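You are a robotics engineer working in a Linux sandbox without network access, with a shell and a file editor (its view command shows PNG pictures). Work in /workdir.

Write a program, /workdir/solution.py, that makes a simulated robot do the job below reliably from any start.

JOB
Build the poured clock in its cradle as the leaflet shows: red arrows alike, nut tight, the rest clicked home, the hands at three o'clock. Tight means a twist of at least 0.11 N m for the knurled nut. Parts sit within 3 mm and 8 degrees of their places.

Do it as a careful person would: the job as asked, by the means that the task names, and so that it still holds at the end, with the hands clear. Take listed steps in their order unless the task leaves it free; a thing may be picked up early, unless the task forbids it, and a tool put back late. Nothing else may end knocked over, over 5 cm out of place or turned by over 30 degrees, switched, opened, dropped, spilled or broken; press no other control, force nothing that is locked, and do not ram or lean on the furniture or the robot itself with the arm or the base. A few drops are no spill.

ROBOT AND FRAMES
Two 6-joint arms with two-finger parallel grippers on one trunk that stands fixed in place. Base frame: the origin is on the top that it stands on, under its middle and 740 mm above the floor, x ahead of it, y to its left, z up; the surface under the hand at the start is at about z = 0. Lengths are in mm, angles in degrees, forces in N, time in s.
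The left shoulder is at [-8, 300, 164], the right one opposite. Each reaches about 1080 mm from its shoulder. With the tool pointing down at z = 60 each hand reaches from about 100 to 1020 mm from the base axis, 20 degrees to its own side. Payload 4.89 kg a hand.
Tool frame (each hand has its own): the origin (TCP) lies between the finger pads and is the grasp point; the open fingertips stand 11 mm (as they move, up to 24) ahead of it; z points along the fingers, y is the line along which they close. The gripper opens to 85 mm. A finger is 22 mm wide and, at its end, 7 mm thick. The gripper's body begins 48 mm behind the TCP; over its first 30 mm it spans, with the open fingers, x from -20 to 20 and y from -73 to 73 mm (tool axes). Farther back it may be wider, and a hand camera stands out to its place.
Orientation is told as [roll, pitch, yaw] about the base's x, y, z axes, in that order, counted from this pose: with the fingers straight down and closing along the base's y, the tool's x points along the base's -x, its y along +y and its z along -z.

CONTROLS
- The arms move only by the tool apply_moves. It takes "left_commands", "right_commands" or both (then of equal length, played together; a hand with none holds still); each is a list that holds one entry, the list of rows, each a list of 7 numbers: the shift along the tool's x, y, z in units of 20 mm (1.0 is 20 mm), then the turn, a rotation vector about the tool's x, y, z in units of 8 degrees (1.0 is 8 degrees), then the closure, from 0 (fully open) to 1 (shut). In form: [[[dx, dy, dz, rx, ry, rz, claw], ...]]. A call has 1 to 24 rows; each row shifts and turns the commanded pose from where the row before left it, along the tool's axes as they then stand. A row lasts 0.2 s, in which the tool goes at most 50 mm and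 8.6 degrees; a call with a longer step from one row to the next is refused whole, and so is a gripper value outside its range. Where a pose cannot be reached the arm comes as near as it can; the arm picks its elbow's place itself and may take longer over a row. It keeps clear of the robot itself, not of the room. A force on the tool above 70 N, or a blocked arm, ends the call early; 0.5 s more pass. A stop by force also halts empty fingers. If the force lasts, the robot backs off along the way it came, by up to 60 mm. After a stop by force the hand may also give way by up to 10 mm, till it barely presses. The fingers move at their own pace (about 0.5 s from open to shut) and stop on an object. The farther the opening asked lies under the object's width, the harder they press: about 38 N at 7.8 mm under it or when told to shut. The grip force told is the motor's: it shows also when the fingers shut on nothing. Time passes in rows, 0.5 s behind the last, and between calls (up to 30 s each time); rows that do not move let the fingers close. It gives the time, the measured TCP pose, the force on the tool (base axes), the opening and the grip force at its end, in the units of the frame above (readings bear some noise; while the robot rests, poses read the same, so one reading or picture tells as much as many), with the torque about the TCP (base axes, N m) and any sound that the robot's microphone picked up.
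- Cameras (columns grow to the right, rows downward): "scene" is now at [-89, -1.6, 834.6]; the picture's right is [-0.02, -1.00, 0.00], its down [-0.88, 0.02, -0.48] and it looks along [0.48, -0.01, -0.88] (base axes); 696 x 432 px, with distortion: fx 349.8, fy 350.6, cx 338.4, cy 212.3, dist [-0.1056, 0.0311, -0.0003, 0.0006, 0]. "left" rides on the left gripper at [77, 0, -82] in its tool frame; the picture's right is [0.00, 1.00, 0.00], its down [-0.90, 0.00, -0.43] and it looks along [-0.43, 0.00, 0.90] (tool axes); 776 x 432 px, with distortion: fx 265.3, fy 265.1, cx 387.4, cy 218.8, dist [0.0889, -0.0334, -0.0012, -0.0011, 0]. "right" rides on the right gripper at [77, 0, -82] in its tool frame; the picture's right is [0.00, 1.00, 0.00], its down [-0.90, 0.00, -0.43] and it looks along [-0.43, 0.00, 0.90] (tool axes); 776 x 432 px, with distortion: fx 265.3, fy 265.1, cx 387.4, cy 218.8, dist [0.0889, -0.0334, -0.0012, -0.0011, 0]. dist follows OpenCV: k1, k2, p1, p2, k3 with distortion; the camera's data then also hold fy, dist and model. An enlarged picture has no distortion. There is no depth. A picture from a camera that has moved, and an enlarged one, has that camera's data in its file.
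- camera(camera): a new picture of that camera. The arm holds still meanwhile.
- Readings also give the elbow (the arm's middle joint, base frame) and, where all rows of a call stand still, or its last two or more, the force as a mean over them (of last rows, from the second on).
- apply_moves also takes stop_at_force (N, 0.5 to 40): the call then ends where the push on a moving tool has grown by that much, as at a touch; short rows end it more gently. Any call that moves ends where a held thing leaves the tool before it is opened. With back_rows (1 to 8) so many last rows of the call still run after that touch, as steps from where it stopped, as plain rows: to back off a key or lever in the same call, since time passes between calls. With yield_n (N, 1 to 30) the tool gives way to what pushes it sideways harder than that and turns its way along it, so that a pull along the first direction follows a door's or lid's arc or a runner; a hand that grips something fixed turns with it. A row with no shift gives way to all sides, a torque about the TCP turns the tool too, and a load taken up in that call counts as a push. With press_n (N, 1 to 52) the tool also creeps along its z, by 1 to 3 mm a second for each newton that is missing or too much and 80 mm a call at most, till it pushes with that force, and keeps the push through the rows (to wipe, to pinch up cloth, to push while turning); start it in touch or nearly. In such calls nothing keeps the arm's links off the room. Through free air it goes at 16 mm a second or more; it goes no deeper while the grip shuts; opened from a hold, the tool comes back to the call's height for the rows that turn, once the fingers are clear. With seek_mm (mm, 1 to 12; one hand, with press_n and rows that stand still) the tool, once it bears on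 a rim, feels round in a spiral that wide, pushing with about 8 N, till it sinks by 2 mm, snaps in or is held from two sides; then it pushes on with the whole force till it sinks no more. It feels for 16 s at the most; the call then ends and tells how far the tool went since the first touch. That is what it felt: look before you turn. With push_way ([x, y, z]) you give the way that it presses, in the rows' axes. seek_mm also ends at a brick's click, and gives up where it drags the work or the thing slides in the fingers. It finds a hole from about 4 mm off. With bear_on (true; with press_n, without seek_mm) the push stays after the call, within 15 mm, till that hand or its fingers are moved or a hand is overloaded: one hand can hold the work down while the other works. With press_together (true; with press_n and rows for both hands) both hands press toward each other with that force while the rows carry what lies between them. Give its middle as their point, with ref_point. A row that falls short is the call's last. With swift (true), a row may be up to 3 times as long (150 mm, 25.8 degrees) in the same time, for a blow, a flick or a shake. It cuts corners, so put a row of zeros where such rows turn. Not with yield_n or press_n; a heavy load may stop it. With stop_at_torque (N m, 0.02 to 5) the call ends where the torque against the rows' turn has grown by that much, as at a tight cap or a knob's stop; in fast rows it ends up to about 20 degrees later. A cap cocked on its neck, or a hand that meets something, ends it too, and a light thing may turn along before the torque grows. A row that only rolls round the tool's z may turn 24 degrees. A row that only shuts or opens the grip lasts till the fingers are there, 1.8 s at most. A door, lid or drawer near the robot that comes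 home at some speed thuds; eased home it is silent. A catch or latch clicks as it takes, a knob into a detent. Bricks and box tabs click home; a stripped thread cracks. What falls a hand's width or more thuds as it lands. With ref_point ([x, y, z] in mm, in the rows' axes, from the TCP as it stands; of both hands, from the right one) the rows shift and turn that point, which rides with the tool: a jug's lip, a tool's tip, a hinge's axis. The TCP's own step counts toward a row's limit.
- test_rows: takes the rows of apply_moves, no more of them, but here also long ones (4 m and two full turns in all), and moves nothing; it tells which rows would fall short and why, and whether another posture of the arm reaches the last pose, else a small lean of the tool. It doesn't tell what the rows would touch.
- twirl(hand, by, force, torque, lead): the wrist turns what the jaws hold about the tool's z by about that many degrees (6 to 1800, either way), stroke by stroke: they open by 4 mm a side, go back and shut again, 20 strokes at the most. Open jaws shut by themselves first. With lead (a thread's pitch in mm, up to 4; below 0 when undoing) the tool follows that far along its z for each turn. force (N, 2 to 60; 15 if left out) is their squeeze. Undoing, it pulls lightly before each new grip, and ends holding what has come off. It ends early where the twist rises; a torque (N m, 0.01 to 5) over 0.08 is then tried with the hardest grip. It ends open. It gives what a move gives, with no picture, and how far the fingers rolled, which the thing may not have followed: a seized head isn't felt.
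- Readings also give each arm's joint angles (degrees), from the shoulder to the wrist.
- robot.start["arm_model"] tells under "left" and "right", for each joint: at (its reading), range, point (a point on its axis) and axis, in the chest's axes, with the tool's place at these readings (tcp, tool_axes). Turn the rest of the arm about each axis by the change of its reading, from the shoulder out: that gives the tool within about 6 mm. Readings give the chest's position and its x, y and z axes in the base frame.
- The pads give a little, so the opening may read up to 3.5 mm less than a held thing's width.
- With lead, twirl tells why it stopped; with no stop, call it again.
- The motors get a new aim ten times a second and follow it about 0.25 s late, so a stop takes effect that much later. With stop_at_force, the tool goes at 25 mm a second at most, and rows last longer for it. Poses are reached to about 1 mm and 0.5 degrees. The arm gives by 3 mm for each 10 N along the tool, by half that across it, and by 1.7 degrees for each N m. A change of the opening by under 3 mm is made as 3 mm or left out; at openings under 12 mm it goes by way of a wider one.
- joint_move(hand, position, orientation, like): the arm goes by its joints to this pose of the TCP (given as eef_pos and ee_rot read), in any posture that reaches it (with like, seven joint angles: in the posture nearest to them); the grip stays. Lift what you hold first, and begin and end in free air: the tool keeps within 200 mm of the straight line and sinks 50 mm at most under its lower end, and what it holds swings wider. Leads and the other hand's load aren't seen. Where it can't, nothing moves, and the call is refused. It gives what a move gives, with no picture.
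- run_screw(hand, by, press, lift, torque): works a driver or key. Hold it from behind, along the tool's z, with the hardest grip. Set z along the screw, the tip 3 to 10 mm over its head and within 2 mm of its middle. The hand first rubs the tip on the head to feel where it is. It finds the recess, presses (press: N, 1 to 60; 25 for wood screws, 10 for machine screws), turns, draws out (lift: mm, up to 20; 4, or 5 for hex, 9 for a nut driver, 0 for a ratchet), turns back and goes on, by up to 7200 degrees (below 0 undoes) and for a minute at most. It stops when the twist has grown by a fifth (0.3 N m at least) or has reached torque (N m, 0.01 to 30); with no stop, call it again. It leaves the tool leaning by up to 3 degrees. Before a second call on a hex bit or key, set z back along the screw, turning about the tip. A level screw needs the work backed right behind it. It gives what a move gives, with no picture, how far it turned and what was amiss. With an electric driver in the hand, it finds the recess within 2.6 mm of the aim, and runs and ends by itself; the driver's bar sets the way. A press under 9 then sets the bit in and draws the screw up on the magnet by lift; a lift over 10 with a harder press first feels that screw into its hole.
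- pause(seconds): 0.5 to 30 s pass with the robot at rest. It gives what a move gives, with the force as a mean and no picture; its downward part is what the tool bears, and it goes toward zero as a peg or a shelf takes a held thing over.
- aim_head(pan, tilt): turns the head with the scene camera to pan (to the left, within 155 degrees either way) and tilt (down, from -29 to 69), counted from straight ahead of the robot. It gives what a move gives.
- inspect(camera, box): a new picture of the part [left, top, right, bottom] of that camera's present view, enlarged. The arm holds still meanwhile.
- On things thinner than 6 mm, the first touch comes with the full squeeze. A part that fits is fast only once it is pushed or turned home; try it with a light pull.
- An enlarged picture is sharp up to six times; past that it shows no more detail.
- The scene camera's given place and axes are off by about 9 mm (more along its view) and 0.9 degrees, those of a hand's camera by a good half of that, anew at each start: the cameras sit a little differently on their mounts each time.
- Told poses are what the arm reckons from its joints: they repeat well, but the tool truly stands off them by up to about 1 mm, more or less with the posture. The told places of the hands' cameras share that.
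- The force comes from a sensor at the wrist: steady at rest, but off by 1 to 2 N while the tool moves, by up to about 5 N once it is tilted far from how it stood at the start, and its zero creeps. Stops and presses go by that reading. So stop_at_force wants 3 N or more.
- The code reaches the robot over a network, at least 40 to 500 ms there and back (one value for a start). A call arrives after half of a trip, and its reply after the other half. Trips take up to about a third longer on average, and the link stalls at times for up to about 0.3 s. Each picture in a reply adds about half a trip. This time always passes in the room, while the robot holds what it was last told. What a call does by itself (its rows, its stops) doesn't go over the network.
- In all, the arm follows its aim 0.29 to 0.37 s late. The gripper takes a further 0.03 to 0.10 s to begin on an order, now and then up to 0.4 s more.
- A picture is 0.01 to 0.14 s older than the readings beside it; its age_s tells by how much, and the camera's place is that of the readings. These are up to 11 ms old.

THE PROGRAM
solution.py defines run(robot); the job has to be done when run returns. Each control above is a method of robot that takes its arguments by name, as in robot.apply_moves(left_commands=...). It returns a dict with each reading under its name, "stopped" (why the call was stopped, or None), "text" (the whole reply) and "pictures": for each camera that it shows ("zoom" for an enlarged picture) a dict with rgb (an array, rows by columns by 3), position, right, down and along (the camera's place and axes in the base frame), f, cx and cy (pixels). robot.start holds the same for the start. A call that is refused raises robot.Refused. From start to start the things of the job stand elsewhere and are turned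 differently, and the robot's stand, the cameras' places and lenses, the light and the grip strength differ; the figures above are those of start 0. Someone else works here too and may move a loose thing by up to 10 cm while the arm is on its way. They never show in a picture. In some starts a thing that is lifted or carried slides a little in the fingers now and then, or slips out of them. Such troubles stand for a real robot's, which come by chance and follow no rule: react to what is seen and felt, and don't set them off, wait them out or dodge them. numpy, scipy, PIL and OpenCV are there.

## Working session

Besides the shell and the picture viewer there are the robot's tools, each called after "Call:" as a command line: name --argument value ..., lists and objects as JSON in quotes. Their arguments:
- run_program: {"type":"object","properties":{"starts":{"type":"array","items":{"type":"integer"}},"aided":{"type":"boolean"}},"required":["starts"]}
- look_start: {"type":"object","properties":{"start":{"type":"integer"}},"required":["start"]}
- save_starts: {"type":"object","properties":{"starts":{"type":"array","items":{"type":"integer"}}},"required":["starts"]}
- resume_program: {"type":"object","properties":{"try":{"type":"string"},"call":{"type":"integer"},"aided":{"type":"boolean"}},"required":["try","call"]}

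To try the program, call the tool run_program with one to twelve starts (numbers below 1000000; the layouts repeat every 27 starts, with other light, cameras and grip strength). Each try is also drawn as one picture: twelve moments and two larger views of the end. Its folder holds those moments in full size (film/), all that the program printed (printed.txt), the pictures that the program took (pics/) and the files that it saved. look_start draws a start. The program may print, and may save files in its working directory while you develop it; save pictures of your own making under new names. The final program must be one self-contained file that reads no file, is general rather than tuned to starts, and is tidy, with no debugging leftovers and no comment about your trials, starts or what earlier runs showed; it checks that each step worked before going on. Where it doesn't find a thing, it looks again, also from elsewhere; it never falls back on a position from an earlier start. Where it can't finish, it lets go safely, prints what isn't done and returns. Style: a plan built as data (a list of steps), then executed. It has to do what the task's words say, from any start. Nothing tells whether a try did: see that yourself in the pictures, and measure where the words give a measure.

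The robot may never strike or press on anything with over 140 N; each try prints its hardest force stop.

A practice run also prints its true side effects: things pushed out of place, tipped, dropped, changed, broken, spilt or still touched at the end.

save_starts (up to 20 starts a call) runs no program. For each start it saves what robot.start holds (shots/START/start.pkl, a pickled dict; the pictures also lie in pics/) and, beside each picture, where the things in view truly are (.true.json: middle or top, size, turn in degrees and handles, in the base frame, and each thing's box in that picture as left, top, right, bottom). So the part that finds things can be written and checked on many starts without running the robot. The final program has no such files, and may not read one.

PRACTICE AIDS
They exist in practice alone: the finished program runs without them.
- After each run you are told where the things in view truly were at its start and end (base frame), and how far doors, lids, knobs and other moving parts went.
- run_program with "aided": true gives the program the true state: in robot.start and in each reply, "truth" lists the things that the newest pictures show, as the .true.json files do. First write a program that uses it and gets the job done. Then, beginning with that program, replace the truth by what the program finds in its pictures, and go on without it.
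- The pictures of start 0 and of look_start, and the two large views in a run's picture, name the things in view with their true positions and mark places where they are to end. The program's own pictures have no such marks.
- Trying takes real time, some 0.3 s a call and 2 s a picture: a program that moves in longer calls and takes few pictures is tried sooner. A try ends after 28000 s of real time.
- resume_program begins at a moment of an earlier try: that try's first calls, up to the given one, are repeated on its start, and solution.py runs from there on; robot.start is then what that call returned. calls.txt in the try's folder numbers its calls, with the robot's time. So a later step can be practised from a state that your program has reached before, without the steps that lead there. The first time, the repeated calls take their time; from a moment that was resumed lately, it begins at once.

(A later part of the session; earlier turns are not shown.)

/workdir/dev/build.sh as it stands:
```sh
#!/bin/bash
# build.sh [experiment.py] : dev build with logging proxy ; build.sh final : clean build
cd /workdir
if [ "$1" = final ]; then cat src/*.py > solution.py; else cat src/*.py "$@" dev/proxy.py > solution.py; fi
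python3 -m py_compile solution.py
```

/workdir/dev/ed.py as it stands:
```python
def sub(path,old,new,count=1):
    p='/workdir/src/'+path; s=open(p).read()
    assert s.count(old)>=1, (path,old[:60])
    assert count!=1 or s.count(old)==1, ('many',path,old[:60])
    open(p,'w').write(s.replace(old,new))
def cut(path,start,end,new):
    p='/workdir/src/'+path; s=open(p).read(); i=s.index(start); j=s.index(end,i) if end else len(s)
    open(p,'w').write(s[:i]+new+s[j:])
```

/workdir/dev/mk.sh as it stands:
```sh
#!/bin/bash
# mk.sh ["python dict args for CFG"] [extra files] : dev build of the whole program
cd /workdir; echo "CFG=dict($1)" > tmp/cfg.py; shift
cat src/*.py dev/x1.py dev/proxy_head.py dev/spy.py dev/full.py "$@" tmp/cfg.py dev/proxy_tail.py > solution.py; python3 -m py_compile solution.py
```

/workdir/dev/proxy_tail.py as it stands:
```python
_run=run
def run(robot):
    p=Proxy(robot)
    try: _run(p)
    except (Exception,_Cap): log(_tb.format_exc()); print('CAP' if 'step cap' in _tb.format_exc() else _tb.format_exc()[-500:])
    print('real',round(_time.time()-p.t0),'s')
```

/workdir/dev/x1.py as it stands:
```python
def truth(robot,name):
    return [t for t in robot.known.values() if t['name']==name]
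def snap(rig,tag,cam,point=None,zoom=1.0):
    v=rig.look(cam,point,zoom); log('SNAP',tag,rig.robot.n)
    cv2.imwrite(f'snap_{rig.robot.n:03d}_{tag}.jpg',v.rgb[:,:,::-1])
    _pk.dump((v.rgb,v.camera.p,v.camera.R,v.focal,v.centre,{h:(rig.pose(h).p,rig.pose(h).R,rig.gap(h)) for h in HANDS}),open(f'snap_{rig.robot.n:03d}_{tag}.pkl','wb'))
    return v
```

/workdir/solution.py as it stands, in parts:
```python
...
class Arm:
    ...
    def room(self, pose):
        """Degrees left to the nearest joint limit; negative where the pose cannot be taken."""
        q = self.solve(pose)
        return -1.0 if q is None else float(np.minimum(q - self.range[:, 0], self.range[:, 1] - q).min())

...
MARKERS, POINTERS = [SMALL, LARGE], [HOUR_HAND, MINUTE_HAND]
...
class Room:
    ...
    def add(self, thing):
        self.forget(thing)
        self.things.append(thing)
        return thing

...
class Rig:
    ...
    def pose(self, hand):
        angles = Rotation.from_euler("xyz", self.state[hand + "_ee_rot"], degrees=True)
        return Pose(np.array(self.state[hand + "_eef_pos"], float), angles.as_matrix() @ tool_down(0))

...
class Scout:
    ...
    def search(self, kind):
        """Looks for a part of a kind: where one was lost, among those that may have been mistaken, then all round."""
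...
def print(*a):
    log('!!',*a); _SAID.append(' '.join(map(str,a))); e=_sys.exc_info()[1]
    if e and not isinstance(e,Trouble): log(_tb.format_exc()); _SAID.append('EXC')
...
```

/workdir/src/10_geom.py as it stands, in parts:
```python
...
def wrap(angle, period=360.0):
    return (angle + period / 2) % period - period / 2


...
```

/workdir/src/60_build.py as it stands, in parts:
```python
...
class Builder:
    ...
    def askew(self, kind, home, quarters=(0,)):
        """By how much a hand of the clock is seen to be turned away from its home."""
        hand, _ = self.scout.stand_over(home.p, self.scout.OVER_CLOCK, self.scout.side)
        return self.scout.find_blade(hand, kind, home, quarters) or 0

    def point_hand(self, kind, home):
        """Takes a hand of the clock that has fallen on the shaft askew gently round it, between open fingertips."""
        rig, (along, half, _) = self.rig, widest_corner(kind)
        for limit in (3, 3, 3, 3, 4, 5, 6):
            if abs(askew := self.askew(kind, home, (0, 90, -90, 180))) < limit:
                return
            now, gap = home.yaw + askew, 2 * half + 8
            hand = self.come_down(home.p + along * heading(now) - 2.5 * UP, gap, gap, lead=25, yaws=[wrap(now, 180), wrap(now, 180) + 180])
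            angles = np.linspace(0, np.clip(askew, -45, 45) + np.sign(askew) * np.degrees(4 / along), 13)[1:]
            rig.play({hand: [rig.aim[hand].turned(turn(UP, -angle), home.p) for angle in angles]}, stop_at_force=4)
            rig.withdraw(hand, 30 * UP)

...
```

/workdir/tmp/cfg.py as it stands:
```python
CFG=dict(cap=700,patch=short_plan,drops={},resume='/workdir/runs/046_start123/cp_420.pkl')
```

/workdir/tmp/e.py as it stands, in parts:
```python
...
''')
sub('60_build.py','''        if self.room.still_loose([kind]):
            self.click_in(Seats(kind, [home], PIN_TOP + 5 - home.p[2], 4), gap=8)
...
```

View /workdir/runs/047_start123/film.png

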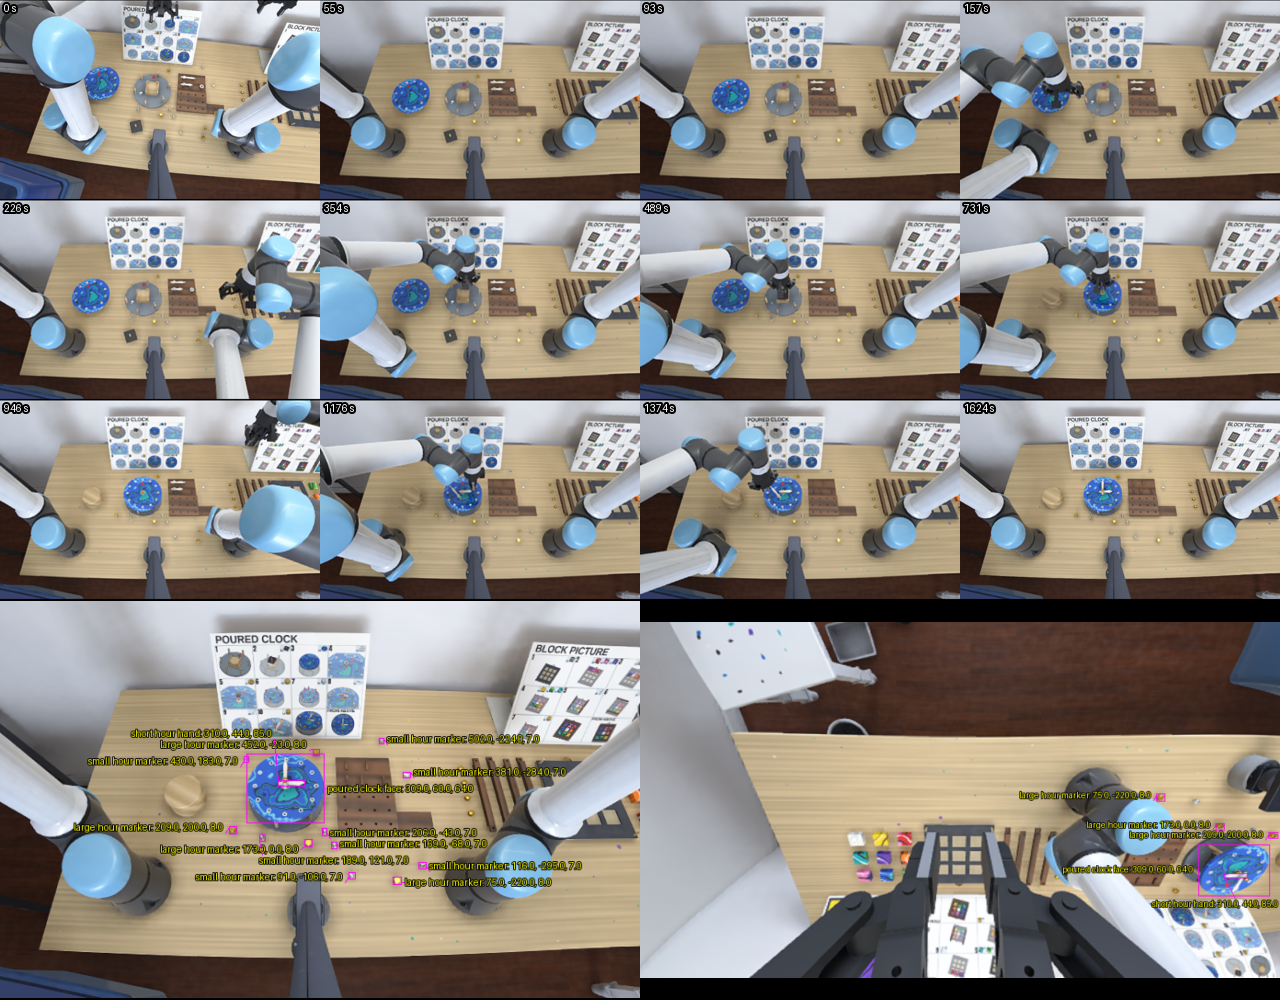

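```bash
cd /workdir && n=$(grep -n "TWIST 50" runs/047_start123/log.txt | head -1 | cut -d: -f1); sed -n "$n,$((n+24))p" runs/047_start123/log.txt | cut -c1-200; grep -n "not in its seat" -A400 runs/047_start123/log.txt | grep -E ">>|<<" | cut -c1-200 | head -20; ls runs/047_start123/pics | sed -n 1,60p | tr '\n' ' '; cat dev/data.py
```

```text
!! TWIST 50
500 apply t=1099.2  R9 p[307.9 61.2 131.3] r[0.0 0.9 -136.0] F[0.1 -0.1 0.3] g16.0/44 right hand out of reach, approached as far as the arm can: row 7 (row 7: joint 6 at its end (1 is at the shoulder)
501 apply t=1100.2  R3 p[307.8 61.2 131.3] r[0.8 1.0 -136.0] F[0.2 -0.2 0.3] g16.0/44 right hand out of reach, approached as far as the arm can: row 1 (row 1: joint 6 at its end (1 is at the shoulder)
502 apply t=1101.2  R3 p[306.7 62.4 130.9] r[0.8 1.0 -136.0] F[0.2 -0.6 0.1] g16.0/44 right hand out of reach, approached as far as the arm can: row 1 (row 1: joint 6 at its end (1 is at the shoulder)
503 apply t=1103.0 {'stop_at_force': 4.0} R5 p[302.9 64.6 126.9] r[1.1 0.6 -135.0] F[0.7 -0.3 0.5] g16.0/43 
504 apply t=1117.2 {'press_n': 4, 'push_way': [-0.010471784116245792, -0.019196389791742343, 0.9997608915917774], 'seek_mm': 4} R4 p[297.6 69.8 117.8] r[1.5 0.9 -134.6] F[-0.1 0.2 4.1] g16.0/44 the ri
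!! above 3.2080170981822107 False
505 apply t=1118.4  R1 p[297.5 70.3 117.6] r[1.4 1.0 -134.5] F[-0.8 1.5 0.1] g24.8/0 
!! click the minute hand on, pointing at twelve: let go
506 apply t=1119.4  R1 p[297.5 70.3 117.6] r[1.4 1.0 -134.5] F[-0.6 1.7 -0.6] g24.8/0 
507 apply t=1121.0  R4 p[297.7 70.0 153.3] r[1.5 1.0 -134.6] F[0.3 -0.3 -0.1] g24.8/0 
508 test_ t=  every row is in reach
509 apply t=1127.0  R24 p[431.8 -489.5 361.9] r[-0.4 -0.2 38.8] F[0.1 0.4 -0.4] g24.8/0 
510 apply t=1132.4  R23 p[-125.2 -819.2 550.4] r[-0.2 -0.2 0.1] F[0.6 -0.5 0.2] g24.8/0 
511 test_ t=  every row is in reach
512 apply t=1138.5  L24 p[398.5 423.5 353.2] r[0.0 -0.1 39.1] F[0.4 1.2 -0.4] g7.2/0 
513 apply t=1141.5  L11 p[291.2 100.0 259.8] r[-0.1 0.1 109.7] F[-0.5 -0.3 -0.8] g7.2/0 
>> find_blade 
514 inspe t= {'camera': 'left'} 
<< find_blade -86.5 1s
515 test_ t=  every row is in reach
516 apply t=1143.4  L1 p[291.4 100.0 259.9] r[-0.1 0.1 109.7] F[-0.2 0.4 -0.7] g19.2/0 
517 apply t=1149.0  L24 p[310.4 11.6 149.4] r[0.1 0.0 -77.4] F[-0.6 -0.1 -1.4] g19.2/0 
518 apply t=1150.6  L4 p[311.4 7.7 135.8] r[0.0 -0.1 -85.1] F[-0.4 0.3 -0.7] g19.2/0 
519 apply t=1152.0  L3 p[313.4 9.8 135.8] r[0.0 -0.1 -85.1] F[-0.8 0.2 -0.3] g19.2/0 
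241->> search minute hand
265->> examine minute hand [311.3 96.5 72.2] t0 b39 fit0.63
279-<< examine minute hand [311.1 96.3 70.8] t177 b-146 fit0.45 28s
280->> work_free minute hand [311.1 96.3 70.8] t177 b-146 fit0.45
281->> set_aside minute hand [311.1 96.3 70.8] t177 b-146 fit0.45
286->> still_there 
288-<< still_there True 1s
289->> grasp left minute hand [311.1 96.3 70.8] t177 b-146 fit0.45 w11.0 gap20 skew3.0 lean12 held[-42.6 0.0 29.6] at[328.1 110.3 95.7]
293->> put_down left
301-<< set_aside True 28s
302-<< work_free True 28s
303->> search minute hand
304->> examine minute hand [410.0 260.1 42.2] t105 b-120 fit0.00
313-<< examine minute hand [392.2 230.3 2.6] t172 b107 fit0.82 20s
314->> work_free minute hand [392.2 230.3 2.6] t172 b107 fit0.82
315->> set_aside minute hand [392.2 230.3 2.6] t172 b107 fit0.82
319->> still_there 
321-<< still_there True 1s
322->> grasp left minute hand [392.2 230.3 2.6] t172 b107 fit0.82 w16.0 gap25 skew0.0 lean48 held[5.4 0.0 19.1] at[411.0 261.2 25.0]
326->> put_down left
472_zoom.json 472_zoom.png 480_zoom.json 480_zoom.png 482_zoom.json 482_zoom.png 483_zoom.json 483_zoom.png 484_zoom.json 484_zoom.png 485_zoom.json 485_zoom.png 490_zoom.json 490_zoom.png 497_zoom.json 497_zoom.png 510_zoom.json 510_zoom.png 521_zoom.json 521_zoom.png 531_zoom.json 531_zoom.png 539_zoom.json 539_zoom.png 541_zoom.json 541_zoom.png 542_zoom.json 542_zoom.png 546_zoom.json 546_zoom.png 554_zoom.json 554_zoom.png 570_zoom.json 570_zoom.png 582_zoom.json 582_zoom.png 595_zoom.json 595_zoom.png 607_zoom.json 607_zoom.png 617_zoom.json 617_zoom.png 630_zoom.json 630_zoom.png 641_zoom.json 641_zoom.png 666_zoom.json 666_zoom.png 667_zoom.json 667_zoom.png 668_zoom.json 668_zoom.png 669_zoom.json 669_zoom.png 670_zoom.json 670_zoom.png 671_zoom.json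 671_zoom.png 672_zoom.json 672_zoom.png import pickle,glob,os,sys
exec(''.join(open(f).read() for f in sorted(glob.glob('/workdir/src/*.py'))))
@lru_cache(None)
def calls(d):
    f=open(d+'/calls.pkl','rb'); start=pickle.load(f); C=[]
    while True:
        try: C.append(pickle.load(f))
        except Exception: return start,C
@lru_cache(None)
def picmap(d):
    ns=[c[0] for c in calls(d)[1] if isinstance(c[3],dict) and c[3]['pictures']]
    fs=sorted([f for f in glob.glob(d+'/pics/*.png') if '/000_' not in f],key=lambda f:int(os.path.basename(f).split('_')[0]))
    return dict(zip(ns,fs[-len(ns):] if len(fs)>len(ns) else fs))
def rgb_of(d,n): return cv2.imread(picmap(d)[n])[:,:,::-1].copy()
def dataset(d):
    D,T=pickle.load(open(d+'/data.pkl','rb'))
    for r in D: r['dir']=d
    return D,T
def view_of(r): return View(rgb_of(r['dir'],r['n']),Pose(*r['camera']),r['focal'],r['centre'],np.zeros(5))
def montage(ims,cols,size=None,out='/workdir/tmp/a.png',labels=None):
    size=size or ims[0].shape[1::-1]; L=[]
    for i,im in enumerate(ims):
        im=np.clip(im,0,255).astype(np.uint8)
        if im.ndim==2: im=np.dstack([im]*3)
        im=cv2.resize(im,size,interpolation=cv2.INTER_AREA)[:,:,::-1].copy()
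        if labels: cv2.putText(im,str(labels[i]),(3,12),0,0.42,(0,0,0),3); cv2.putText(im,str(labels[i]),(3,12),0,0.42,(255,255,255),1)
        L.append(im)
    while len(L)%cols: L.append(np.zeros_like(L[0]))
    cv2.imwrite(out,np.vstack([np.hstack(L[i:i+cols]) for i in range(0,len(L),cols)]))
SETS=['/workdir/runs/'+s for s in '011_start0 011_start1 011_start5 011_start9 011_start11 011_start16 011_start20 011_start22 010_start6 010_start12 010_start17 009_start2'.split()]
def calib(d):
    f=d+'/calib.pkl'
    if not os.path.exists(f):
        D,T=dataset(d)
        v=view_of([r for r in D if r['tag']=='scene2'][0])
        rack,_=rack_in(v,flat_pose(vec(300,-100,14),0),(220,380),1.4)
        S=[]
        for r in D:
            if r['tag']=='rack':
                v=view_of(r); s=rack_sighting(v,rack)
                if s: S.append((r['cam'],v,*s))
        m,rack=adjust_mounts(S,rack)
        pickle.dump(({h:(m[h].p,m[h].R) for h in m},rack.p,rack.yaw,len(S)),open(f,'wb'))
    m,p,yaw,n=pickle.load(open(f,'rb'))
    return {h:Pose(*m[h]) for h in m},flat_pose(p,yaw)
def cview(r): return view_of(r).mounted(calib(r['dir'])[0][r['cam']])
def tool_of(r):
    C=[c for c in calls(r['dir'])[1] if c[0]<=r['n'] and isinstance(c[3],dict) and 'time_s' in c[3]][-1][3]; h=r['cam']
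    return Pose(np.array(C[h+'_eef_pos'],float),Rotation.from_euler('xyz',C[h+'_ee_rot'],degrees=True).as_matrix()@tool_down(0))
def draw(im,uv,col=(255,0,255),closed=True,th=1):
    cv2.polylines(im,[np.round(np.asarray(uv)*16).astype(np.int32).reshape(-1,1,2)],closed,col,th,cv2.LINE_AA,4)
np.set_printoptions(suppress=True,linewidth=200,precision=2)
def snapv(d,pat):
    f=sorted(glob.glob(f'{d}/snap_*{pat}.pkl'))[0]; rgb,p,R,fo,ce,H=pickle.load(open(f,'rb'))
    return View(rgb,Pose(p,R),fo,ce,np.zeros(5)),{h:(Pose(*H[h][:2]),H[h][2]) for h in H}
def side_plan(v,c,half,step,gain=1.3,grid=5):
    n=unit(at_height(v.camera.p-c,0)); fr=Pose(c,np.stack([-UP,np.cross(n,-UP),n],1))
    pl=Plan(v,fr,half,step); im=np.clip(pl.rgb*gain,0,255).astype(np.uint8)
    for z in range(-50,150,1):
        r=int(round(pl.pixel(at_height(c,z))[0]))
        cv2.line(im,(0,r),(14 if z%grid==0 else 6,r),(255,0,255),1)
        if z%grid==0: cv2.putText(im,str(z),(16,r+4),0,0.4,(255,0,255),1)
    return pl,im
def view_at(d,n,corr=None):
    c=[c for c in calls(d)[1] if c[0]==n][0]; p=dict(c[3]['pictures']['zoom']); p['rgb']=rgb_of(d,n); v=View.of(p)
    return v.mounted(corr[c[2]['camera']]) if corr else v
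def mounts_of(d,upto=46):
    C=[c for c in calls(d)[1] if c[1]=='inspect' and c[0]<=upto]
    rack,_=rack_in(view_at(d,C[0][0]),flat_pose(vec(300,-100,14),0),(220,380),1.4); rack=Pose(at_height(rack.p,14),rack.R); S=[]
    for c in C[1:11]:
        v=view_at(d,c[0]); s=rack_sighting(v,rack)
        if s: S.append((c[2]['camera'],v,*s))
    return adjust_mounts(S,rack)
```

```bash
cd /workdir && cat > tmp/x.py <<'EOF'
from ed import *
sub('60_build.py','''            if abs(askew := self.askew(kind, home, (0, 90, -90, 180))) < limit:
                return
            now, gap = home.yaw + askew, 2 * half + 8
''','''            askew = self.askew(kind, home, (0, 90, 180, -90))
            now, gap = home.yaw + askew, 2 * half + 8
            if abs(askew) < limit or any(fast.kind in POINTERS and abs(wrap(fast.pose.yaw - now)) < 9 for fast in self.room.fitted):
                return
''')
EOF
dev/py ../tmp/x.py
cat > src/05_const.py <<'EOF'
FULL_GAP, EMPTY_GAP, PAD = 85.2, 0.7, 22.0
TRAVEL_HEIGHT = 145.0

RACK_TOP, RACK_HOLE_RADIUS = 14.0, 3.8
RACK_HOLES = np.array([(x, y, 0.0) for x in (-40, 0, 40) for y in (-60, -20, 20, 60)])

FACE_RADIUS, FACE_THICKNESS, FACE_TOP = 100.0, 9.0, 69.0
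RING_RADIUS, SOCKET_RADIUS, PEG = 5.7, 3.2, 7.0
SOCKETS = 80.0 * np.array([(np.cos(a), -np.sin(a), 0.0) for a in np.radians(np.arange(0, 360, 30))])

PLATE_RADIUS, PLATE_TOP, NEST_FLOOR, NEST_TOP = 103.8, 9.0, 44.0, 50.0
CLOCK_ZONE = 125.0
LEAFLET_HALF = 210.0


EOF
head -5 src/10_geom.py; dev/build.sh final
cat > tmp/unused.py <<'EOF'
import ast,re,collections
s=open('/workdir/solution.py').read(); t=ast.parse(s)
names=set()
for n in ast.walk(t):
    if isinstance(n,(ast.FunctionDef,ast.ClassDef)): names.add(n.name)
    elif isinstance(n,ast.Name) and isinstance(n.ctx,ast.Store): names.add(n.id)
    elif isinstance(n,ast.Attribute) and isinstance(n.ctx,ast.Store): names.add(n.attr)
    elif isinstance(n,ast.alias): names.add(n.asname or n.name)
    elif isinstance(n,ast.arg): names.add(n.arg)
print([n for n in names if len(re.findall(r'\b'+n+r'\b',s))<2])
print(max(len(l) for l in s.splitlines()), len(s.splitlines()))
print([i for i,m in enumerate(re.finditer(r'\n\n\n\n',s))], [s[:m.start()].count('\n') for m in re.finditer(r'[^\n]\n\n?(def |class |# -----|@)',s) if not re.search(r'(^|\n)(# -----|@)[^\n]*$',s[:m.start()+1])])
EOF
python3 tmp/unused.py; grep -n "#" solution.py | grep -v "# -----"
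```

```text
# ---------------------------------------------------------------- geometry

def vec(*values):
    return np.array(values, float)

[]
147 2807
[] []
```

```bash
cd /workdir && dev/mk.sh "cap=1200" && df -h /workdir | tail -1 && du -sh runs
```

```text
/dev/vda        252G   13G   69G  16% /
11G	runs
```

Call:
run_program --starts '[132,133,134,135,136,137,138,139,140,141,142,143]'

```text
start 132: the program ran to its end; ended at 2739 s after 1262 calls; force stops 0; side effects: none; picture: runs/048_start132/film.png
truly, at the start (base frame, mm): clock movement middle [150.0, 249.0, 28.0], turned 171.0 degrees; poured clock face middle [399.0, 266.0, 65.0], turned -50.0 degrees; dial washer middle [431.0, -213.0, 11.0], turned -89.0 degrees; knurled nut middle [164.0, -252.0, 4.0], turned -154.0 degrees; large hour marker middle [381.0, 121.0, 17.0], turned -121.0 degrees; large hour marker middle [204.0, -199.0, 8.0], turned -72.0 degrees; large hour marker middle [259.0, -27.0, 8.0], turned -117.0 degrees; large hour marker middle [331.0, 14.0, 17.0], turned -123.0 degrees; small hour marker middle [192.0, 98.0, 7.0], turned 101.0 degrees; small hour marker middle [294.0, 184.0, 7.0], turned -97.0 degrees; small hour marker middle [306.0, -283.0, 11.0], turned -70.0 degrees; small hour marker middle [419.0, 92.0, 16.0], turned 52.0 degrees; small hour marker middle [308.0, 83.0, 16.0], turned -143.0 degrees; small hour marker middle [472.0, -277.0, 7.0], turned 129.0 degrees; small hour marker middle [211.0, 66.0, 7.0], turned -3.0 degrees; small hour marker middle [190.0, -270.0, 7.0], turned -20.0 degrees
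truly, at the end (base frame, mm): poured clock face middle [360.0, 59.0, 64.0], turned -89.0 degrees; dial washer middle [360.0, 60.0, 70.0], turned -109.0 degrees; knurled nut middle [360.0, 59.0, 76.0], turned -156.0 degrees; large hour marker middle [361.0, -21.0, 70.0], turned -57.0 degrees; large hour marker middle [358.0, 139.0, 70.0], turned -64.0 degrees; large hour marker middle [440.0, 61.0, 70.0], turned -137.0 degrees; large hour marker middle [280.0, 57.0, 70.0], turned -178.0 degrees; small hour marker middle [428.0, 100.0, 70.0], turned 81.0 degrees; small hour marker middle [290.0, 98.0, 70.0], turned 69.0 degrees; small hour marker middle [401.0, -10.0, 70.0], turned -84.0 degrees; small hour marker middle [319.0, 127.0, 70.0], turned 101.0 degrees; small hour marker middle [321.0, -11.0, 70.0], turned 11.0 degrees; small hour marker middle [430.0, 20.0, 70.0], turned -89.0 degrees; small hour marker middle [291.0, 18.0, 70.0], turned 77.0 degrees; small hour marker middle [399.0, 129.0, 70.0], turned -81.0 degrees; short hour hand middle [360.0, 43.0, 85.0], turned -88.0 degrees
2  DONE
real 3518 s

start 133: the program ran to its end; ended at 2423 s after 1127 calls; force stops 0; side effects: none; picture: runs/048_start133/film.png
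truly, at the start (base frame, mm): clock movement middle [320.0, 224.0, 28.0], turned 89.0 degrees; poured clock face middle [316.0, 336.0, 65.0], turned -24.0 degrees; dial washer middle [370.0, -212.0, 14.0], turned -81.0 degrees; knurled nut middle [362.0, -350.0, 4.0], turned 69.0 degrees; large hour marker middle [113.0, -87.0, 8.0], turned -73.0 degrees; large hour marker middle [236.0, -393.0, 8.0], turned 154.0 degrees; large hour marker middle [108.0, -17.0, 8.0], turned 42.0 degrees; large hour marker middle [411.0, -40.0, 8.0], turned 155.0 degrees; small hour marker middle [480.0, 39.0, 7.0], turned 159.0 degrees; small hour marker middle [127.0, -181.0, 7.0], turned 119.0 degrees; small hour marker middle [431.0, -214.0, 11.0], turned -144.0 degrees; small hour marker middle [207.0, 180.0, 7.0], turned 87.0 degrees; small hour marker middle [424.0, -287.0, 7.0], turned -88.0 degrees; small hour marker middle [256.0, 26.0, 16.0], turned 154.0 degrees; small hour marker middle [251.0, -267.0, 11.0], turned -58.0 degrees; small hour marker middle [109.0, 64.0, 7.0], turned 92.0 degrees
truly, at the end (base frame, mm): clock movement middle [311.0, 61.0, 72.0], turned 90.0 degrees; poured clock face middle [311.0, 61.0, 64.0], turned -89.0 degrees; dial washer middle [311.0, 60.0, 70.0], turned -78.0 degrees; knurled nut middle [311.0, 61.0, 76.0], turned 69.0 degrees; large hour marker middle [391.0, 62.0, 70.0], turned -84.0 degrees; large hour marker middle [312.0, -19.0, 70.0], turned 134.0 degrees; large hour marker middle [310.0, 141.0, 70.0], turned -114.0 degrees; large hour marker middle [231.0, 60.0, 70.0], turned 162.0 degrees; small hour marker middle [243.0, 20.0, 70.0], turned -169.0 degrees; small hour marker middle [270.0, 129.0, 70.0], turned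 100.0 degrees; small hour marker middle [352.0, -8.0, 70.0], turned -88.0 degrees; small hour marker middle [350.0, 131.0, 70.0], turned 83.0 degrees; small hour marker middle [381.0, 22.0, 70.0], turned -83.0 degrees; small hour marker middle [241.0, 100.0, 70.0], turned 67.0 degrees; small hour marker middle [272.0, -9.0, 70.0], turned -170.0 degrees; small hour marker middle [380.0, 102.0, 70.0], turned 96.0 degrees
2  DONE
real 3350 s

start 134: the program ran to its end; ended at 2330 s after 1182 calls; force stops 0; side effects: none; picture: runs/048_start134/film.png
truly, at the start (base frame, mm): clock movement middle [365.0, 306.0, 28.0], turned -9.0 degrees; poured clock face middle [380.0, 410.0, 65.0], turned -36.0 degrees; dial washer middle [407.0, -171.0, 13.0], turned -93.0 degrees; knurled nut middle [413.0, -259.0, 4.0], turned -164.0 degrees; large hour marker middle [281.0, 222.0, 8.0], turned -155.0 degrees; large hour marker middle [153.0, -235.0, 8.0], turned -165.0 degrees; large hour marker middle [238.0, 87.0, 8.0], turned -119.0 degrees; large hour marker middle [339.0, 158.0, 17.0], turned 145.0 degrees; small hour marker middle [177.0, 139.0, 7.0], turned 155.0 degrees; small hour marker middle [403.0, 151.0, 16.0], turned 41.0 degrees; small hour marker middle [558.0, -166.0, 7.0], turned -179.0 degrees; small hour marker middle [400.0, -220.0, 7.0], turned 38.0 degrees; small hour marker middle [366.0, -255.0, 7.0], turned -175.0 degrees; small hour marker middle [451.0, -158.0, 11.0], turned 16.0 degrees; small hour marker middle [249.0, -339.0, 7.0], turned 85.0 degrees; small hour marker middle [526.0, 135.0, 7.0], turned 38.0 degrees
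truly, at the end (base frame, mm): clock movement middle [360.0, 111.0, 72.0], turned 180.0 degrees; poured clock face middle [360.0, 110.0, 64.0], turned -91.0 degrees; dial washer middle [360.0, 110.0, 70.0], turned 32.0 degrees; knurled nut middle [360.0, 111.0, 76.0], turned 131.0 degrees; large hour marker middle [359.0, 30.0, 70.0], turned -134.0 degrees; large hour marker middle [440.0, 109.0, 70.0], turned -171.0 degrees; large hour marker middle [362.0, 190.0, 70.0], turned -134.0 degrees; large hour marker middle [280.0, 111.0, 70.0], turned 48.0 degrees; small hour marker middle [430.0, 149.0, 70.0], turned 100.0 degrees; small hour marker middle [290.0, 71.0, 70.0], turned -79.0 degrees; small hour marker middle [321.0, 180.0, 70.0], turned 116.0 degrees; small hour marker middle [319.0, 41.0, 70.0], turned -92.0 degrees; small hour marker middle [429.0, 69.0, 70.0], turned -80.0 degrees; small hour marker middle [399.0, 40.0, 70.0], turned -82.0 degrees; small hour marker middle [292.0, 151.0, 70.0], turned -89.0 degrees; small hour marker middle [401.0, 179.0, 70.0], turned 91.0 degrees
2  DONE
real 3245 s

start 135: the program ran to its end; ended at 2024 s after 1025 calls; force stops 0; side effects: none; picture: runs/048_start135/film.png
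truly, at the start (base frame, mm): clock movement middle [157.0, 144.0, 28.0], turned -74.0 degrees; poured clock face middle [344.0, 283.0, 65.0], turned -11.0 degrees; dial washer middle [360.0, -265.0, 14.0], turned -90.0 degrees; knurled nut middle [352.0, -312.0, 4.0], turned -61.0 degrees; large hour marker middle [408.0, -332.0, 8.0], turned -133.0 degrees; large hour marker middle [106.0, 6.0, 8.0], turned 92.0 degrees; large hour marker middle [109.0, -186.0, 8.0], turned -10.0 degrees; large hour marker middle [306.0, -119.0, 8.0], turned 106.0 degrees; small hour marker middle [52.0, -119.0, 7.0], turned -35.0 degrees; small hour marker middle [297.0, -48.0, 16.0], turned -110.0 degrees; small hour marker middle [158.0, -154.0, 7.0], turned -91.0 degrees; small hour marker middle [191.0, -95.0, 7.0], turned 126.0 degrees; small hour marker middle [362.0, -397.0, 7.0], turned 146.0 degrees; small hour marker middle [461.0, -187.0, 7.0], turned -142.0 degrees; small hour marker middle [457.0, -31.0, 7.0], turned 172.0 degrees; small hour marker middle [306.0, -367.0, 7.0], turned 0.0 degrees
truly, at the end (base frame, mm): clock movement middle [310.0, 9.0, 72.0], turned -180.0 degrees; poured clock face middle [310.0, 9.0, 64.0], turned -92.0 degrees; dial washer middle [310.0, 10.0, 70.0], turned -93.0 degrees; knurled nut middle [310.0, 9.0, 76.0], turned 16.0 degrees; large hour marker middle [312.0, 89.0, 70.0], turned -123.0 degrees; large hour marker middle [307.0, -71.0, 70.0], turned 146.0 degrees; large hour marker middle [390.0, 7.0, 70.0], turned -19.0 degrees; large hour marker middle [230.0, 12.0, 70.0], turned 19.0 degrees; small hour marker middle [348.0, -61.0, 70.0], turned -86.0 degrees; small hour marker middle [272.0, 80.0, 70.0], turned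 79.0 degrees; small hour marker middle [239.0, -29.0, 70.0], turned -88.0 degrees; small hour marker middle [268.0, -59.0, 70.0], turned -92.0 degrees; small hour marker middle [352.0, 77.0, 70.0], turned -94.0 degrees; small hour marker middle [242.0, 51.0, 70.0], turned 117.0 degrees; small hour marker middle [380.0, 47.0, 70.0], turned -100.0 degrees; small hour marker middle [378.0, -33.0, 70.0], turned -89.0 degrees
1  DONE
real 2934 s

start 136: the program ran to its end; ended at 2233 s after 1126 calls; force stops 0; side effects: none; picture: runs/048_start136/film.png
truly, at the start (base frame, mm): clock movement middle [214.0, 264.0, 28.0], turned 114.0 degrees; poured clock face middle [425.0, 372.0, 65.0], turned -40.0 degrees; dial washer middle [410.0, -165.0, 14.0], turned -90.0 degrees; knurled nut middle [188.0, -199.0, 4.0], turned 172.0 degrees; large hour marker middle [168.0, 73.0, 8.0], turned 171.0 degrees; large hour marker middle [513.0, -130.0, 8.0], turned 60.0 degrees; large hour marker middle [429.0, -342.0, 8.0], turned 143.0 degrees; large hour marker middle [241.0, -161.0, 9.0], turned -90.0 degrees; small hour marker middle [501.0, 22.0, 7.0], turned -179.0 degrees; small hour marker middle [139.0, -191.0, 7.0], turned -60.0 degrees; small hour marker middle [330.0, 3.0, 7.0], turned 150.0 degrees; small hour marker middle [438.0, -230.0, 7.0], turned 38.0 degrees; small hour marker middle [409.0, 127.0, 16.0], turned 93.0 degrees; small hour marker middle [362.0, 168.0, 16.0], turned -138.0 degrees; short hour hand middle [410.0, -80.0, 15.0], turned -90.0 degrees; long minute hand middle [460.0, -93.0, 15.0], turned -178.0 degrees
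truly, at the end (base frame, mm): poured clock face middle [360.0, 109.0, 64.0], turned -90.0 degrees; dial washer middle [360.0, 109.0, 70.0], turned -92.0 degrees; knurled nut middle [360.0, 109.0, 76.0], turned 147.0 degrees; large hour marker middle [360.0, 29.0, 70.0], turned 170.0 degrees; large hour marker middle [440.0, 109.0, 70.0], turned 63.0 degrees; large hour marker middle [361.0, 189.0, 70.0], turned 147.0 degrees; large hour marker middle [280.0, 110.0, 70.0], turned 139.0 degrees; small hour marker middle [321.0, 179.0, 70.0], turned 86.0 degrees; small hour marker middle [430.0, 149.0, 70.0], turned 89.0 degrees; small hour marker middle [401.0, 178.0, 70.0], turned 94.0 degrees; small hour marker middle [320.0, 40.0, 70.0], turned -110.0 degrees; small hour marker middle [400.0, 40.0, 70.0], turned -89.0 degrees; small hour marker middle [291.0, 70.0, 70.0], turned -169.0 degrees; small hour marker middle [429.0, 69.0, 70.0], turned 62.0 degrees; small hour marker middle [291.0, 150.0, 70.0], turned 135.0 degrees; short hour hand middle [360.0, 93.0, 85.0], turned -90.0 degrees
1  DONE
real 3125 s

start 137: the program ran to its end; ended at 1135 s after 748 calls; force stops 0; side effects: none; picture: runs/048_start137/film.png
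truly, at the start (base frame, mm): clock movement middle [249.0, 197.0, 28.0], turned -91.0 degrees; poured clock face middle [316.0, 359.0, 65.0], turned -62.0 degrees; dial washer middle [408.0, -221.0, 13.0], turned -86.0 degrees; knurled nut middle [123.0, -130.0, 4.0], turned -92.0 degrees; large hour marker middle [483.0, -3.0, 8.0], turned 167.0 degrees; large hour marker middle [147.0, -193.0, 8.0], turned -165.0 degrees; large hour marker middle [90.0, -77.0, 8.0], turned 69.0 degrees; large hour marker middle [258.0, -370.0, 8.0], turned -163.0 degrees; small hour marker middle [408.0, 97.0, 16.0], turned -2.0 degrees; small hour marker middle [161.0, 46.0, 7.0], turned 57.0 degrees; small hour marker middle [404.0, -29.0, 15.0], turned -161.0 degrees; small hour marker middle [302.0, 44.0, 16.0], turned 164.0 degrees; small hour marker middle [218.0, -317.0, 7.0], turned -113.0 degrees; small hour marker middle [155.0, -16.0, 7.0], turned 59.0 degrees; small hour marker middle [468.0, 178.0, 7.0], turned -157.0 degrees; short hour hand middle [417.0, -137.0, 15.0], turned -89.0 degrees
truly, at the end (base frame, mm): clock movement middle [359.0, 61.0, 72.0], turned 0.0 degrees; poured clock face middle [344.0, 404.0, 43.0], turned -58.0 degrees; dial washer middle [408.0, -221.0, 13.0], turned -86.0 degrees; knurled nut middle [123.0, -130.0, 4.0], turned -92.0 degrees; large hour marker middle [483.0, -3.0, 8.0], turned 167.0 degrees; large hour marker middle [147.0, -193.0, 8.0], turned -165.0 degrees; large hour marker middle [90.0, -77.0, 8.0], turned 69.0 degrees; large hour marker middle [258.0, -370.0, 8.0], turned -163.0 degrees; small hour marker middle [161.0, 180.0, 7.0], turned -109.0 degrees; small hour marker middle [198.0, -78.0, 6.0], turned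 180.0 degrees; small hour marker middle [179.0, 124.0, 7.0], turned 90.0 degrees; small hour marker middle [218.0, -317.0, 7.0], turned -113.0 degrees; small hour marker middle [468.0, 178.0, 7.0], turned -157.0 degrees; short hour hand middle [417.0, -137.0, 15.0], turned -89.0 degrees; long minute hand middle [454.0, -142.0, 15.0], turned -176.0 degrees; centre cap middle [403.0, -274.0, 5.0], turned -74.0 degrees
9  GAVE UP at 3
real 1528 s

start 138: the program ran to its end; ended at 3065 s after 1355 calls; force stops 0; side effects: none; picture: runs/048_start138/film.png
truly, at the start (base frame, mm): clock movement middle [129.0, -44.0, 28.0], turned 164.0 degrees; poured clock face middle [384.0, 320.0, 65.0], turned -68.0 degrees; dial washer middle [360.0, -212.0, 14.0], turned -86.0 degrees; knurled nut middle [316.0, -298.0, 4.0], turned 13.0 degrees; large hour marker middle [391.0, 174.0, 8.0], turned -101.0 degrees; large hour marker middle [447.0, 9.0, 8.0], turned 122.0 degrees; large hour marker middle [248.0, 226.0, 8.0], turned 138.0 degrees; large hour marker middle [173.0, 159.0, 8.0], turned 120.0 degrees; small hour marker middle [10.0, -208.0, 7.0], turned -20.0 degrees; small hour marker middle [12.0, -84.0, 7.0], turned 148.0 degrees; small hour marker middle [418.0, -340.0, 7.0], turned 82.0 degrees; small hour marker middle [525.0, -203.0, 7.0], turned -87.0 degrees; small hour marker middle [390.0, 211.0, 7.0], turned 40.0 degrees; short hour hand middle [365.0, -134.0, 15.0], turned -86.0 degrees; long minute hand middle [402.0, -163.0, 15.0], turned 178.0 degrees; centre cap middle [492.0, -193.0, 5.0], turned -19.0 degrees
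truly, at the end (base frame, mm): poured clock face middle [311.0, 59.0, 64.0], turned -93.0 degrees; dial washer middle [311.0, 59.0, 70.0], turned -89.0 degrees; knurled nut middle [311.0, 60.0, 76.0], turned 20.0 degrees; large hour marker middle [231.0, 63.0, 70.0], turned -129.0 degrees; large hour marker middle [315.0, 139.0, 70.0], turned -97.0 degrees; large hour marker middle [391.0, 55.0, 70.0], turned 134.0 degrees; large hour marker middle [307.0, -21.0, 70.0], turned 124.0 degrees; small hour marker middle [274.0, 130.0, 70.0], turned 108.0 degrees; small hour marker middle [382.0, 96.0, 70.0], turned 81.0 degrees; small hour marker middle [378.0, 16.0, 70.0], turned -112.0 degrees; small hour marker middle [267.0, -8.0, 70.0], turned -108.0 degrees; small hour marker middle [347.0, -12.0, 70.0], turned -134.0 degrees; small hour marker middle [240.0, 23.0, 70.0], turned -79.0 degrees; small hour marker middle [243.0, 103.0, 70.0], turned 107.0 degrees; small hour marker middle [354.0, 127.0, 70.0], turned 92.0 degrees; short hour hand middle [310.0, 44.0, 85.0], turned -93.0 degrees
6  DONE
real 3846 s

start 139: the program ran to its end; ended at 3050 s after 1381 calls; force stops 0; side effects: none; picture: runs/048_start139/film.png
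truly, at the start (base frame, mm): clock movement middle [82.0, 80.0, 28.0], turned 33.0 degrees; poured clock face middle [345.0, 291.0, 65.0], turned -64.0 degrees; dial washer middle [408.0, -221.0, 12.0], turned -93.0 degrees; knurled nut middle [461.0, -285.0, 4.0], turned 50.0 degrees; large hour marker middle [344.0, 124.0, 17.0], turned -63.0 degrees; large hour marker middle [216.0, -267.0, 8.0], turned -130.0 degrees; large hour marker middle [291.0, -279.0, 12.0], turned 176.0 degrees; large hour marker middle [565.0, -225.0, 8.0], turned 6.0 degrees; small hour marker middle [510.0, -5.0, 7.0], turned 102.0 degrees; small hour marker middle [338.0, 197.0, 7.0], turned -132.0 degrees; small hour marker middle [386.0, -56.0, 7.0], turned 93.0 degrees; small hour marker middle [475.0, -23.0, 7.0], turned 129.0 degrees; small hour marker middle [476.0, -44.0, 7.0], turned 109.0 degrees; short hour hand middle [410.0, -130.0, 15.0], turned -90.0 degrees; long minute hand middle [454.0, -161.0, 14.0], turned 177.0 degrees; centre cap middle [410.0, -417.0, 5.0], turned -168.0 degrees
truly, at the end (base frame, mm): poured clock face middle [360.0, 60.0, 64.0], turned -95.0 degrees; dial washer middle [360.0, 60.0, 70.0], turned -167.0 degrees; knurled nut middle [360.0, 60.0, 76.0], turned 58.0 degrees; large hour marker middle [280.0, 66.0, 70.0], turned -7.0 degrees; large hour marker middle [354.0, -20.0, 70.0], turned -136.0 degrees; large hour marker middle [367.0, 140.0, 70.0], turned 174.0 degrees; large hour marker middle [440.0, 53.0, 70.0], turned 4.0 degrees; small hour marker middle [394.0, -12.0, 70.0], turned -79.0 degrees; small hour marker middle [294.0, 105.0, 70.0], turned 62.0 degrees; small hour marker middle [288.0, 26.0, 70.0], turned -134.0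 degrees; small hour marker middle [406.0, 126.0, 70.0], turned 93.0 degrees; small hour marker middle [326.0, 132.0, 70.0], turned 77.0 degrees; small hour marker middle [426.0, 14.0, 70.0], turned -70.0 degrees; small hour marker middle [432.0, 94.0, 70.0], turned -135.0 degrees; small hour marker middle [315.0, -6.0, 70.0], turned -116.0 degrees; short hour hand middle [359.0, 44.0, 85.0], turned -92.0 degrees
3  DONE
real 3799 s

start 140: the program ran to its end; ended at 2097 s after 1104 calls; force stops 0; side effects: none; picture: runs/048_start140/film.png
truly, at the start (base frame, mm): clock movement middle [208.0, 44.0, 28.0], turned -91.0 degrees; poured clock face middle [321.0, 261.0, 65.0], turned -60.0 degrees; dial washer middle [422.0, -320.0, 12.0], turned -102.0 degrees; knurled nut middle [365.0, -475.0, 4.0], turned 54.0 degrees; large hour marker middle [142.0, 37.0, 8.0], turned -27.0 degrees; large hour marker middle [475.0, -121.0, 8.0], turned 6.0 degrees; large hour marker middle [369.0, 7.0, 17.0], turned 139.0 degrees; large hour marker middle [368.0, -96.0, 17.0], turned 159.0 degrees; small hour marker middle [420.0, 121.0, 7.0], turned -114.0 degrees; small hour marker middle [360.0, -169.0, 7.0], turned -168.0 degrees; small hour marker middle [180.0, -157.0, 7.0], turned -164.0 degrees; small hour marker middle [504.0, -41.0, 7.0], turned 162.0 degrees; small hour marker middle [509.0, -162.0, 7.0], turned 116.0 degrees; small hour marker middle [126.0, -198.0, 7.0], turned 30.0 degrees; small hour marker middle [143.0, -244.0, 7.0], turned 77.0 degrees; short hour hand middle [410.0, -230.0, 15.0], turned -90.0 degrees
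truly, at the end (base frame, mm): poured clock face middle [361.0, -40.0, 64.0], turned -89.0 degrees; dial washer middle [361.0, -41.0, 70.0], turned -26.0 degrees; knurled nut middle [361.0, -40.0, 76.0], turned 49.0 degrees; large hour marker middle [362.0, -120.0, 70.0], turned -1.0 degrees; large hour marker middle [359.0, 40.0, 70.0], turned -2.0 degrees; large hour marker middle [441.0, -39.0, 70.0], turned 43.0 degrees; large hour marker middle [281.0, -42.0, 70.0], turned 75.0 degrees; small hour marker middle [291.0, -2.0, 70.0], turned 95.0 degrees; small hour marker middle [322.0, -110.0, 70.0], turned -102.0 degrees; small hour marker middle [402.0, -109.0, 70.0], turned -90.0 degrees; small hour marker middle [292.0, -82.0, 70.0], turned -100.0 degrees; small hour marker middle [431.0, -79.0, 70.0], turned -101.0 degrees; small hour marker middle [400.0, 30.0, 70.0], turned 79.0 degrees; small hour marker middle [320.0, 28.0, 70.0], turned 88.0 degrees; small hour marker middle [429.0, 1.0, 70.0], turned 101.0 degrees; short hour hand middle [361.0, -56.0, 85.0], turned -89.0 degrees
1  DONE
real 3118 s

start 141: the program ran to its end; ended at 3074 s after 1427 calls; force stops 0; side effects: none; picture: runs/048_start141/film.png
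truly, at the start (base frame, mm): clock movement middle [150.0, 291.0, 28.0], turned 39.0 degrees; poured clock face middle [360.0, 304.0, 65.0], turned -34.0 degrees; dial washer middle [359.0, -200.0, 10.0], turned -90.0 degrees; knurled nut middle [410.0, -312.0, 4.0], turned 135.0 degrees; large hour marker middle [30.0, -118.0, 8.0], turned -92.0 degrees; large hour marker middle [168.0, 108.0, 8.0], turned 71.0 degrees; large hour marker middle [240.0, -56.0, 8.0], turned 145.0 degrees; small hour marker middle [159.0, -30.0, 7.0], turned 20.0 degrees; small hour marker middle [141.0, 195.0, 7.0], turned -141.0 degrees; small hour marker middle [400.0, -43.0, 7.0], turned 134.0 degrees; small hour marker middle [-3.0, -191.0, 7.0], turned -79.0 degrees; small hour marker middle [275.0, -329.0, 6.0], turned 79.0 degrees; small hour marker middle [440.0, -53.0, 7.0], turned 11.0 degrees; small hour marker middle [216.0, -30.0, 7.0], turned 16.0 degrees; small hour marker middle [530.0, -171.0, 7.0], turned 48.0 degrees; short hour hand middle [360.0, -130.0, 15.0], turned -90.0 degrees
truly, at the end (base frame, mm): poured clock face middle [309.0, 60.0, 64.0], turned -92.0 degrees; dial washer middle [309.0, 60.0, 70.0], turned -14.0 degrees; knurled nut middle [309.0, 60.0, 76.0], turned 135.0 degrees; large hour marker middle [312.0, 140.0, 70.0], turned -69.0 degrees; large hour marker middle [306.0, -20.0, 70.0], turned 74.0 degrees; large hour marker middle [389.0, 57.0, 70.0], turned -69.0 degrees; large hour marker middle [229.0, 63.0, 70.0], turned 43.0 degrees; small hour marker middle [377.0, 17.0, 70.0], turned -106.0 degrees; small hour marker middle [272.0, 131.0, 70.0], turned 98.0 degrees; small hour marker middle [238.0, 23.0, 70.0], turned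 -115.0 degrees; small hour marker middle [380.0, 97.0, 70.0], turned 102.0 degrees; small hour marker middle [266.0, -8.0, 70.0], turned -78.0 degrees; small hour marker middle [346.0, -11.0, 70.0], turned -91.0 degrees; small hour marker middle [241.0, 103.0, 70.0], turned -100.0 degrees; small hour marker middle [352.0, 127.0, 70.0], turned 107.0 degrees; short hour hand middle [309.0, 44.0, 85.0], turned -91.0 degrees
3  DONE
real 4094 s

start 142: the program ran to its end; ended at 2913 s after 1398 calls; force stops 0; side effects: none; picture: runs/048_start142/film.png
truly, at the start (base frame, mm): clock movement middle [127.0, 189.0, 28.0], turned -58.0 degrees; poured clock face middle [408.0, 224.0, 65.0], turned -63.0 degrees; dial washer middle [426.0, -266.0, 12.0], turned -98.0 degrees; knurled nut middle [85.0, -190.0, 4.0], turned 141.0 degrees; large hour marker middle [425.0, -21.0, 17.0], turned 158.0 degrees; large hour marker middle [366.0, -325.0, 8.0], turned 119.0 degrees; large hour marker middle [123.0, -68.0, 8.0], turned -138.0 degrees; small hour marker middle [179.0, -261.0, 7.0], turned -34.0 degrees; small hour marker middle [515.0, -225.0, 7.0], turned -79.0 degrees; small hour marker middle [503.0, 13.0, 7.0], turned 28.0 degrees; small hour marker middle [189.0, 31.0, 7.0], turned 27.0 degrees; small hour marker middle [132.0, -6.0, 7.0], turned -127.0 degrees; small hour marker middle [322.0, -351.0, 7.0], turned 72.0 degrees; small hour marker middle [176.0, -225.0, 7.0], turned -45.0 degrees; short hour hand middle [410.0, -180.0, 15.0], turned -90.0 degrees; long minute hand middle [460.0, -190.0, 15.0], turned 180.0 degrees
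truly, at the end (base frame, mm): poured clock face middle [361.0, 11.0, 64.0], turned -89.0 degrees; dial washer middle [361.0, 11.0, 70.0], turned -69.0 degrees; knurled nut middle [361.0, 11.0, 76.0], turned 153.0 degrees; large hour marker middle [281.0, 10.0, 70.0], turned -167.0 degrees; large hour marker middle [441.0, 12.0, 70.0], turned 135.0 degrees; large hour marker middle [360.0, 91.0, 70.0], turned 123.0 degrees; large hour marker middle [362.0, -69.0, 70.0], turned -71.0 degrees; small hour marker middle [320.0, 79.0, 70.0], turned 100.0 degrees; small hour marker middle [291.0, 50.0, 70.0], turned -119.0 degrees; small hour marker middle [402.0, -58.0, 70.0], turned -80.0 degrees; small hour marker middle [400.0, 81.0, 70.0], turned 87.0 degrees; small hour marker middle [430.0, 52.0, 70.0], turned 88.0 degrees; small hour marker middle [431.0, -28.0, 70.0], turned -75.0 degrees; small hour marker middle [322.0, -59.0, 70.0], turned -101.0 degrees; small hour marker middle [292.0, -30.0, 70.0], turned -45.0 degrees; short hour hand middle [361.0, -5.0, 85.0], turned -88.0 degrees
3  DONE
real 3807 s

start 143: the program ran to its end; ended at 2510 s after 1187 calls; force stops 0; side effects: none; picture: runs/048_start143/film.png
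truly, at the start (base frame, mm): clock movement middle [202.0, 54.0, 28.0], turned 106.0 degrees; poured clock face middle [380.0, 298.0, 65.0], turned -31.0 degrees; dial washer middle [428.0, -167.0, 12.0], turned -92.0 degrees; knurled nut middle [410.0, -228.0, 4.0], turned -39.0 degrees; large hour marker middle [474.0, 10.0, 8.0], turned -73.0 degrees; large hour marker middle [161.0, -120.0, 8.0], turned 51.0 degrees; large hour marker middle [360.0, -243.0, 8.0], turned 141.0 degrees; large hour marker middle [467.0, -175.0, 12.0], turned -110.0 degrees; small hour marker middle [537.0, -251.0, 7.0], turned -162.0 degrees; small hour marker middle [252.0, 236.0, 7.0], turned 128.0 degrees; small hour marker middle [475.0, 176.0, 7.0], turned -40.0 degrees; small hour marker middle [228.0, 191.0, 7.0], turned 82.0 degrees; small hour marker middle [352.0, -358.0, 7.0], turned -90.0 degrees; small hour marker middle [265.0, 6.0, 7.0], turned 62.0 degrees; short hour hand middle [406.0, -85.0, 15.0], turned -84.0 degrees; long minute hand middle [460.0, -90.0, 15.0], turned 180.0 degrees
truly, at the end (base frame, mm): clock movement middle [361.0, 110.0, 72.0], turned -90.0 degrees; poured clock face middle [361.0, 110.0, 64.0], turned -92.0 degrees; dial washer middle [361.0, 110.0, 70.0], turned -95.0 degrees; knurled nut middle [361.0, 110.0, 76.0], turned -45.0 degrees; large hour marker middle [358.0, 30.0, 70.0], turned -80.0 degrees; large hour marker middle [363.0, 189.0, 70.0], turned 44.0 degrees; large hour marker middle [441.0, 107.0, 70.0], turned 135.0 degrees; large hour marker middle [281.0, 112.0, 70.0], turned -110.0 degrees; small hour marker middle [429.0, 67.0, 70.0], turned -100.0 degrees; small hour marker middle [399.0, 39.0, 70.0],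 turned -100.0 degrees; small hour marker middle [290.0, 72.0, 70.0], turned -77.0 degrees; small hour marker middle [323.0, 180.0, 70.0], turned 69.0 degrees; small hour marker middle [431.0, 147.0, 70.0], turned 47.0 degrees; small hour marker middle [293.0, 152.0, 70.0], turned -102.0 degrees; small hour marker middle [403.0, 178.0, 70.0], turned 95.0 degrees; small hour marker middle [319.0, 41.0, 70.0], turned -101.0 degrees
2  DONE
real 3329 s
```

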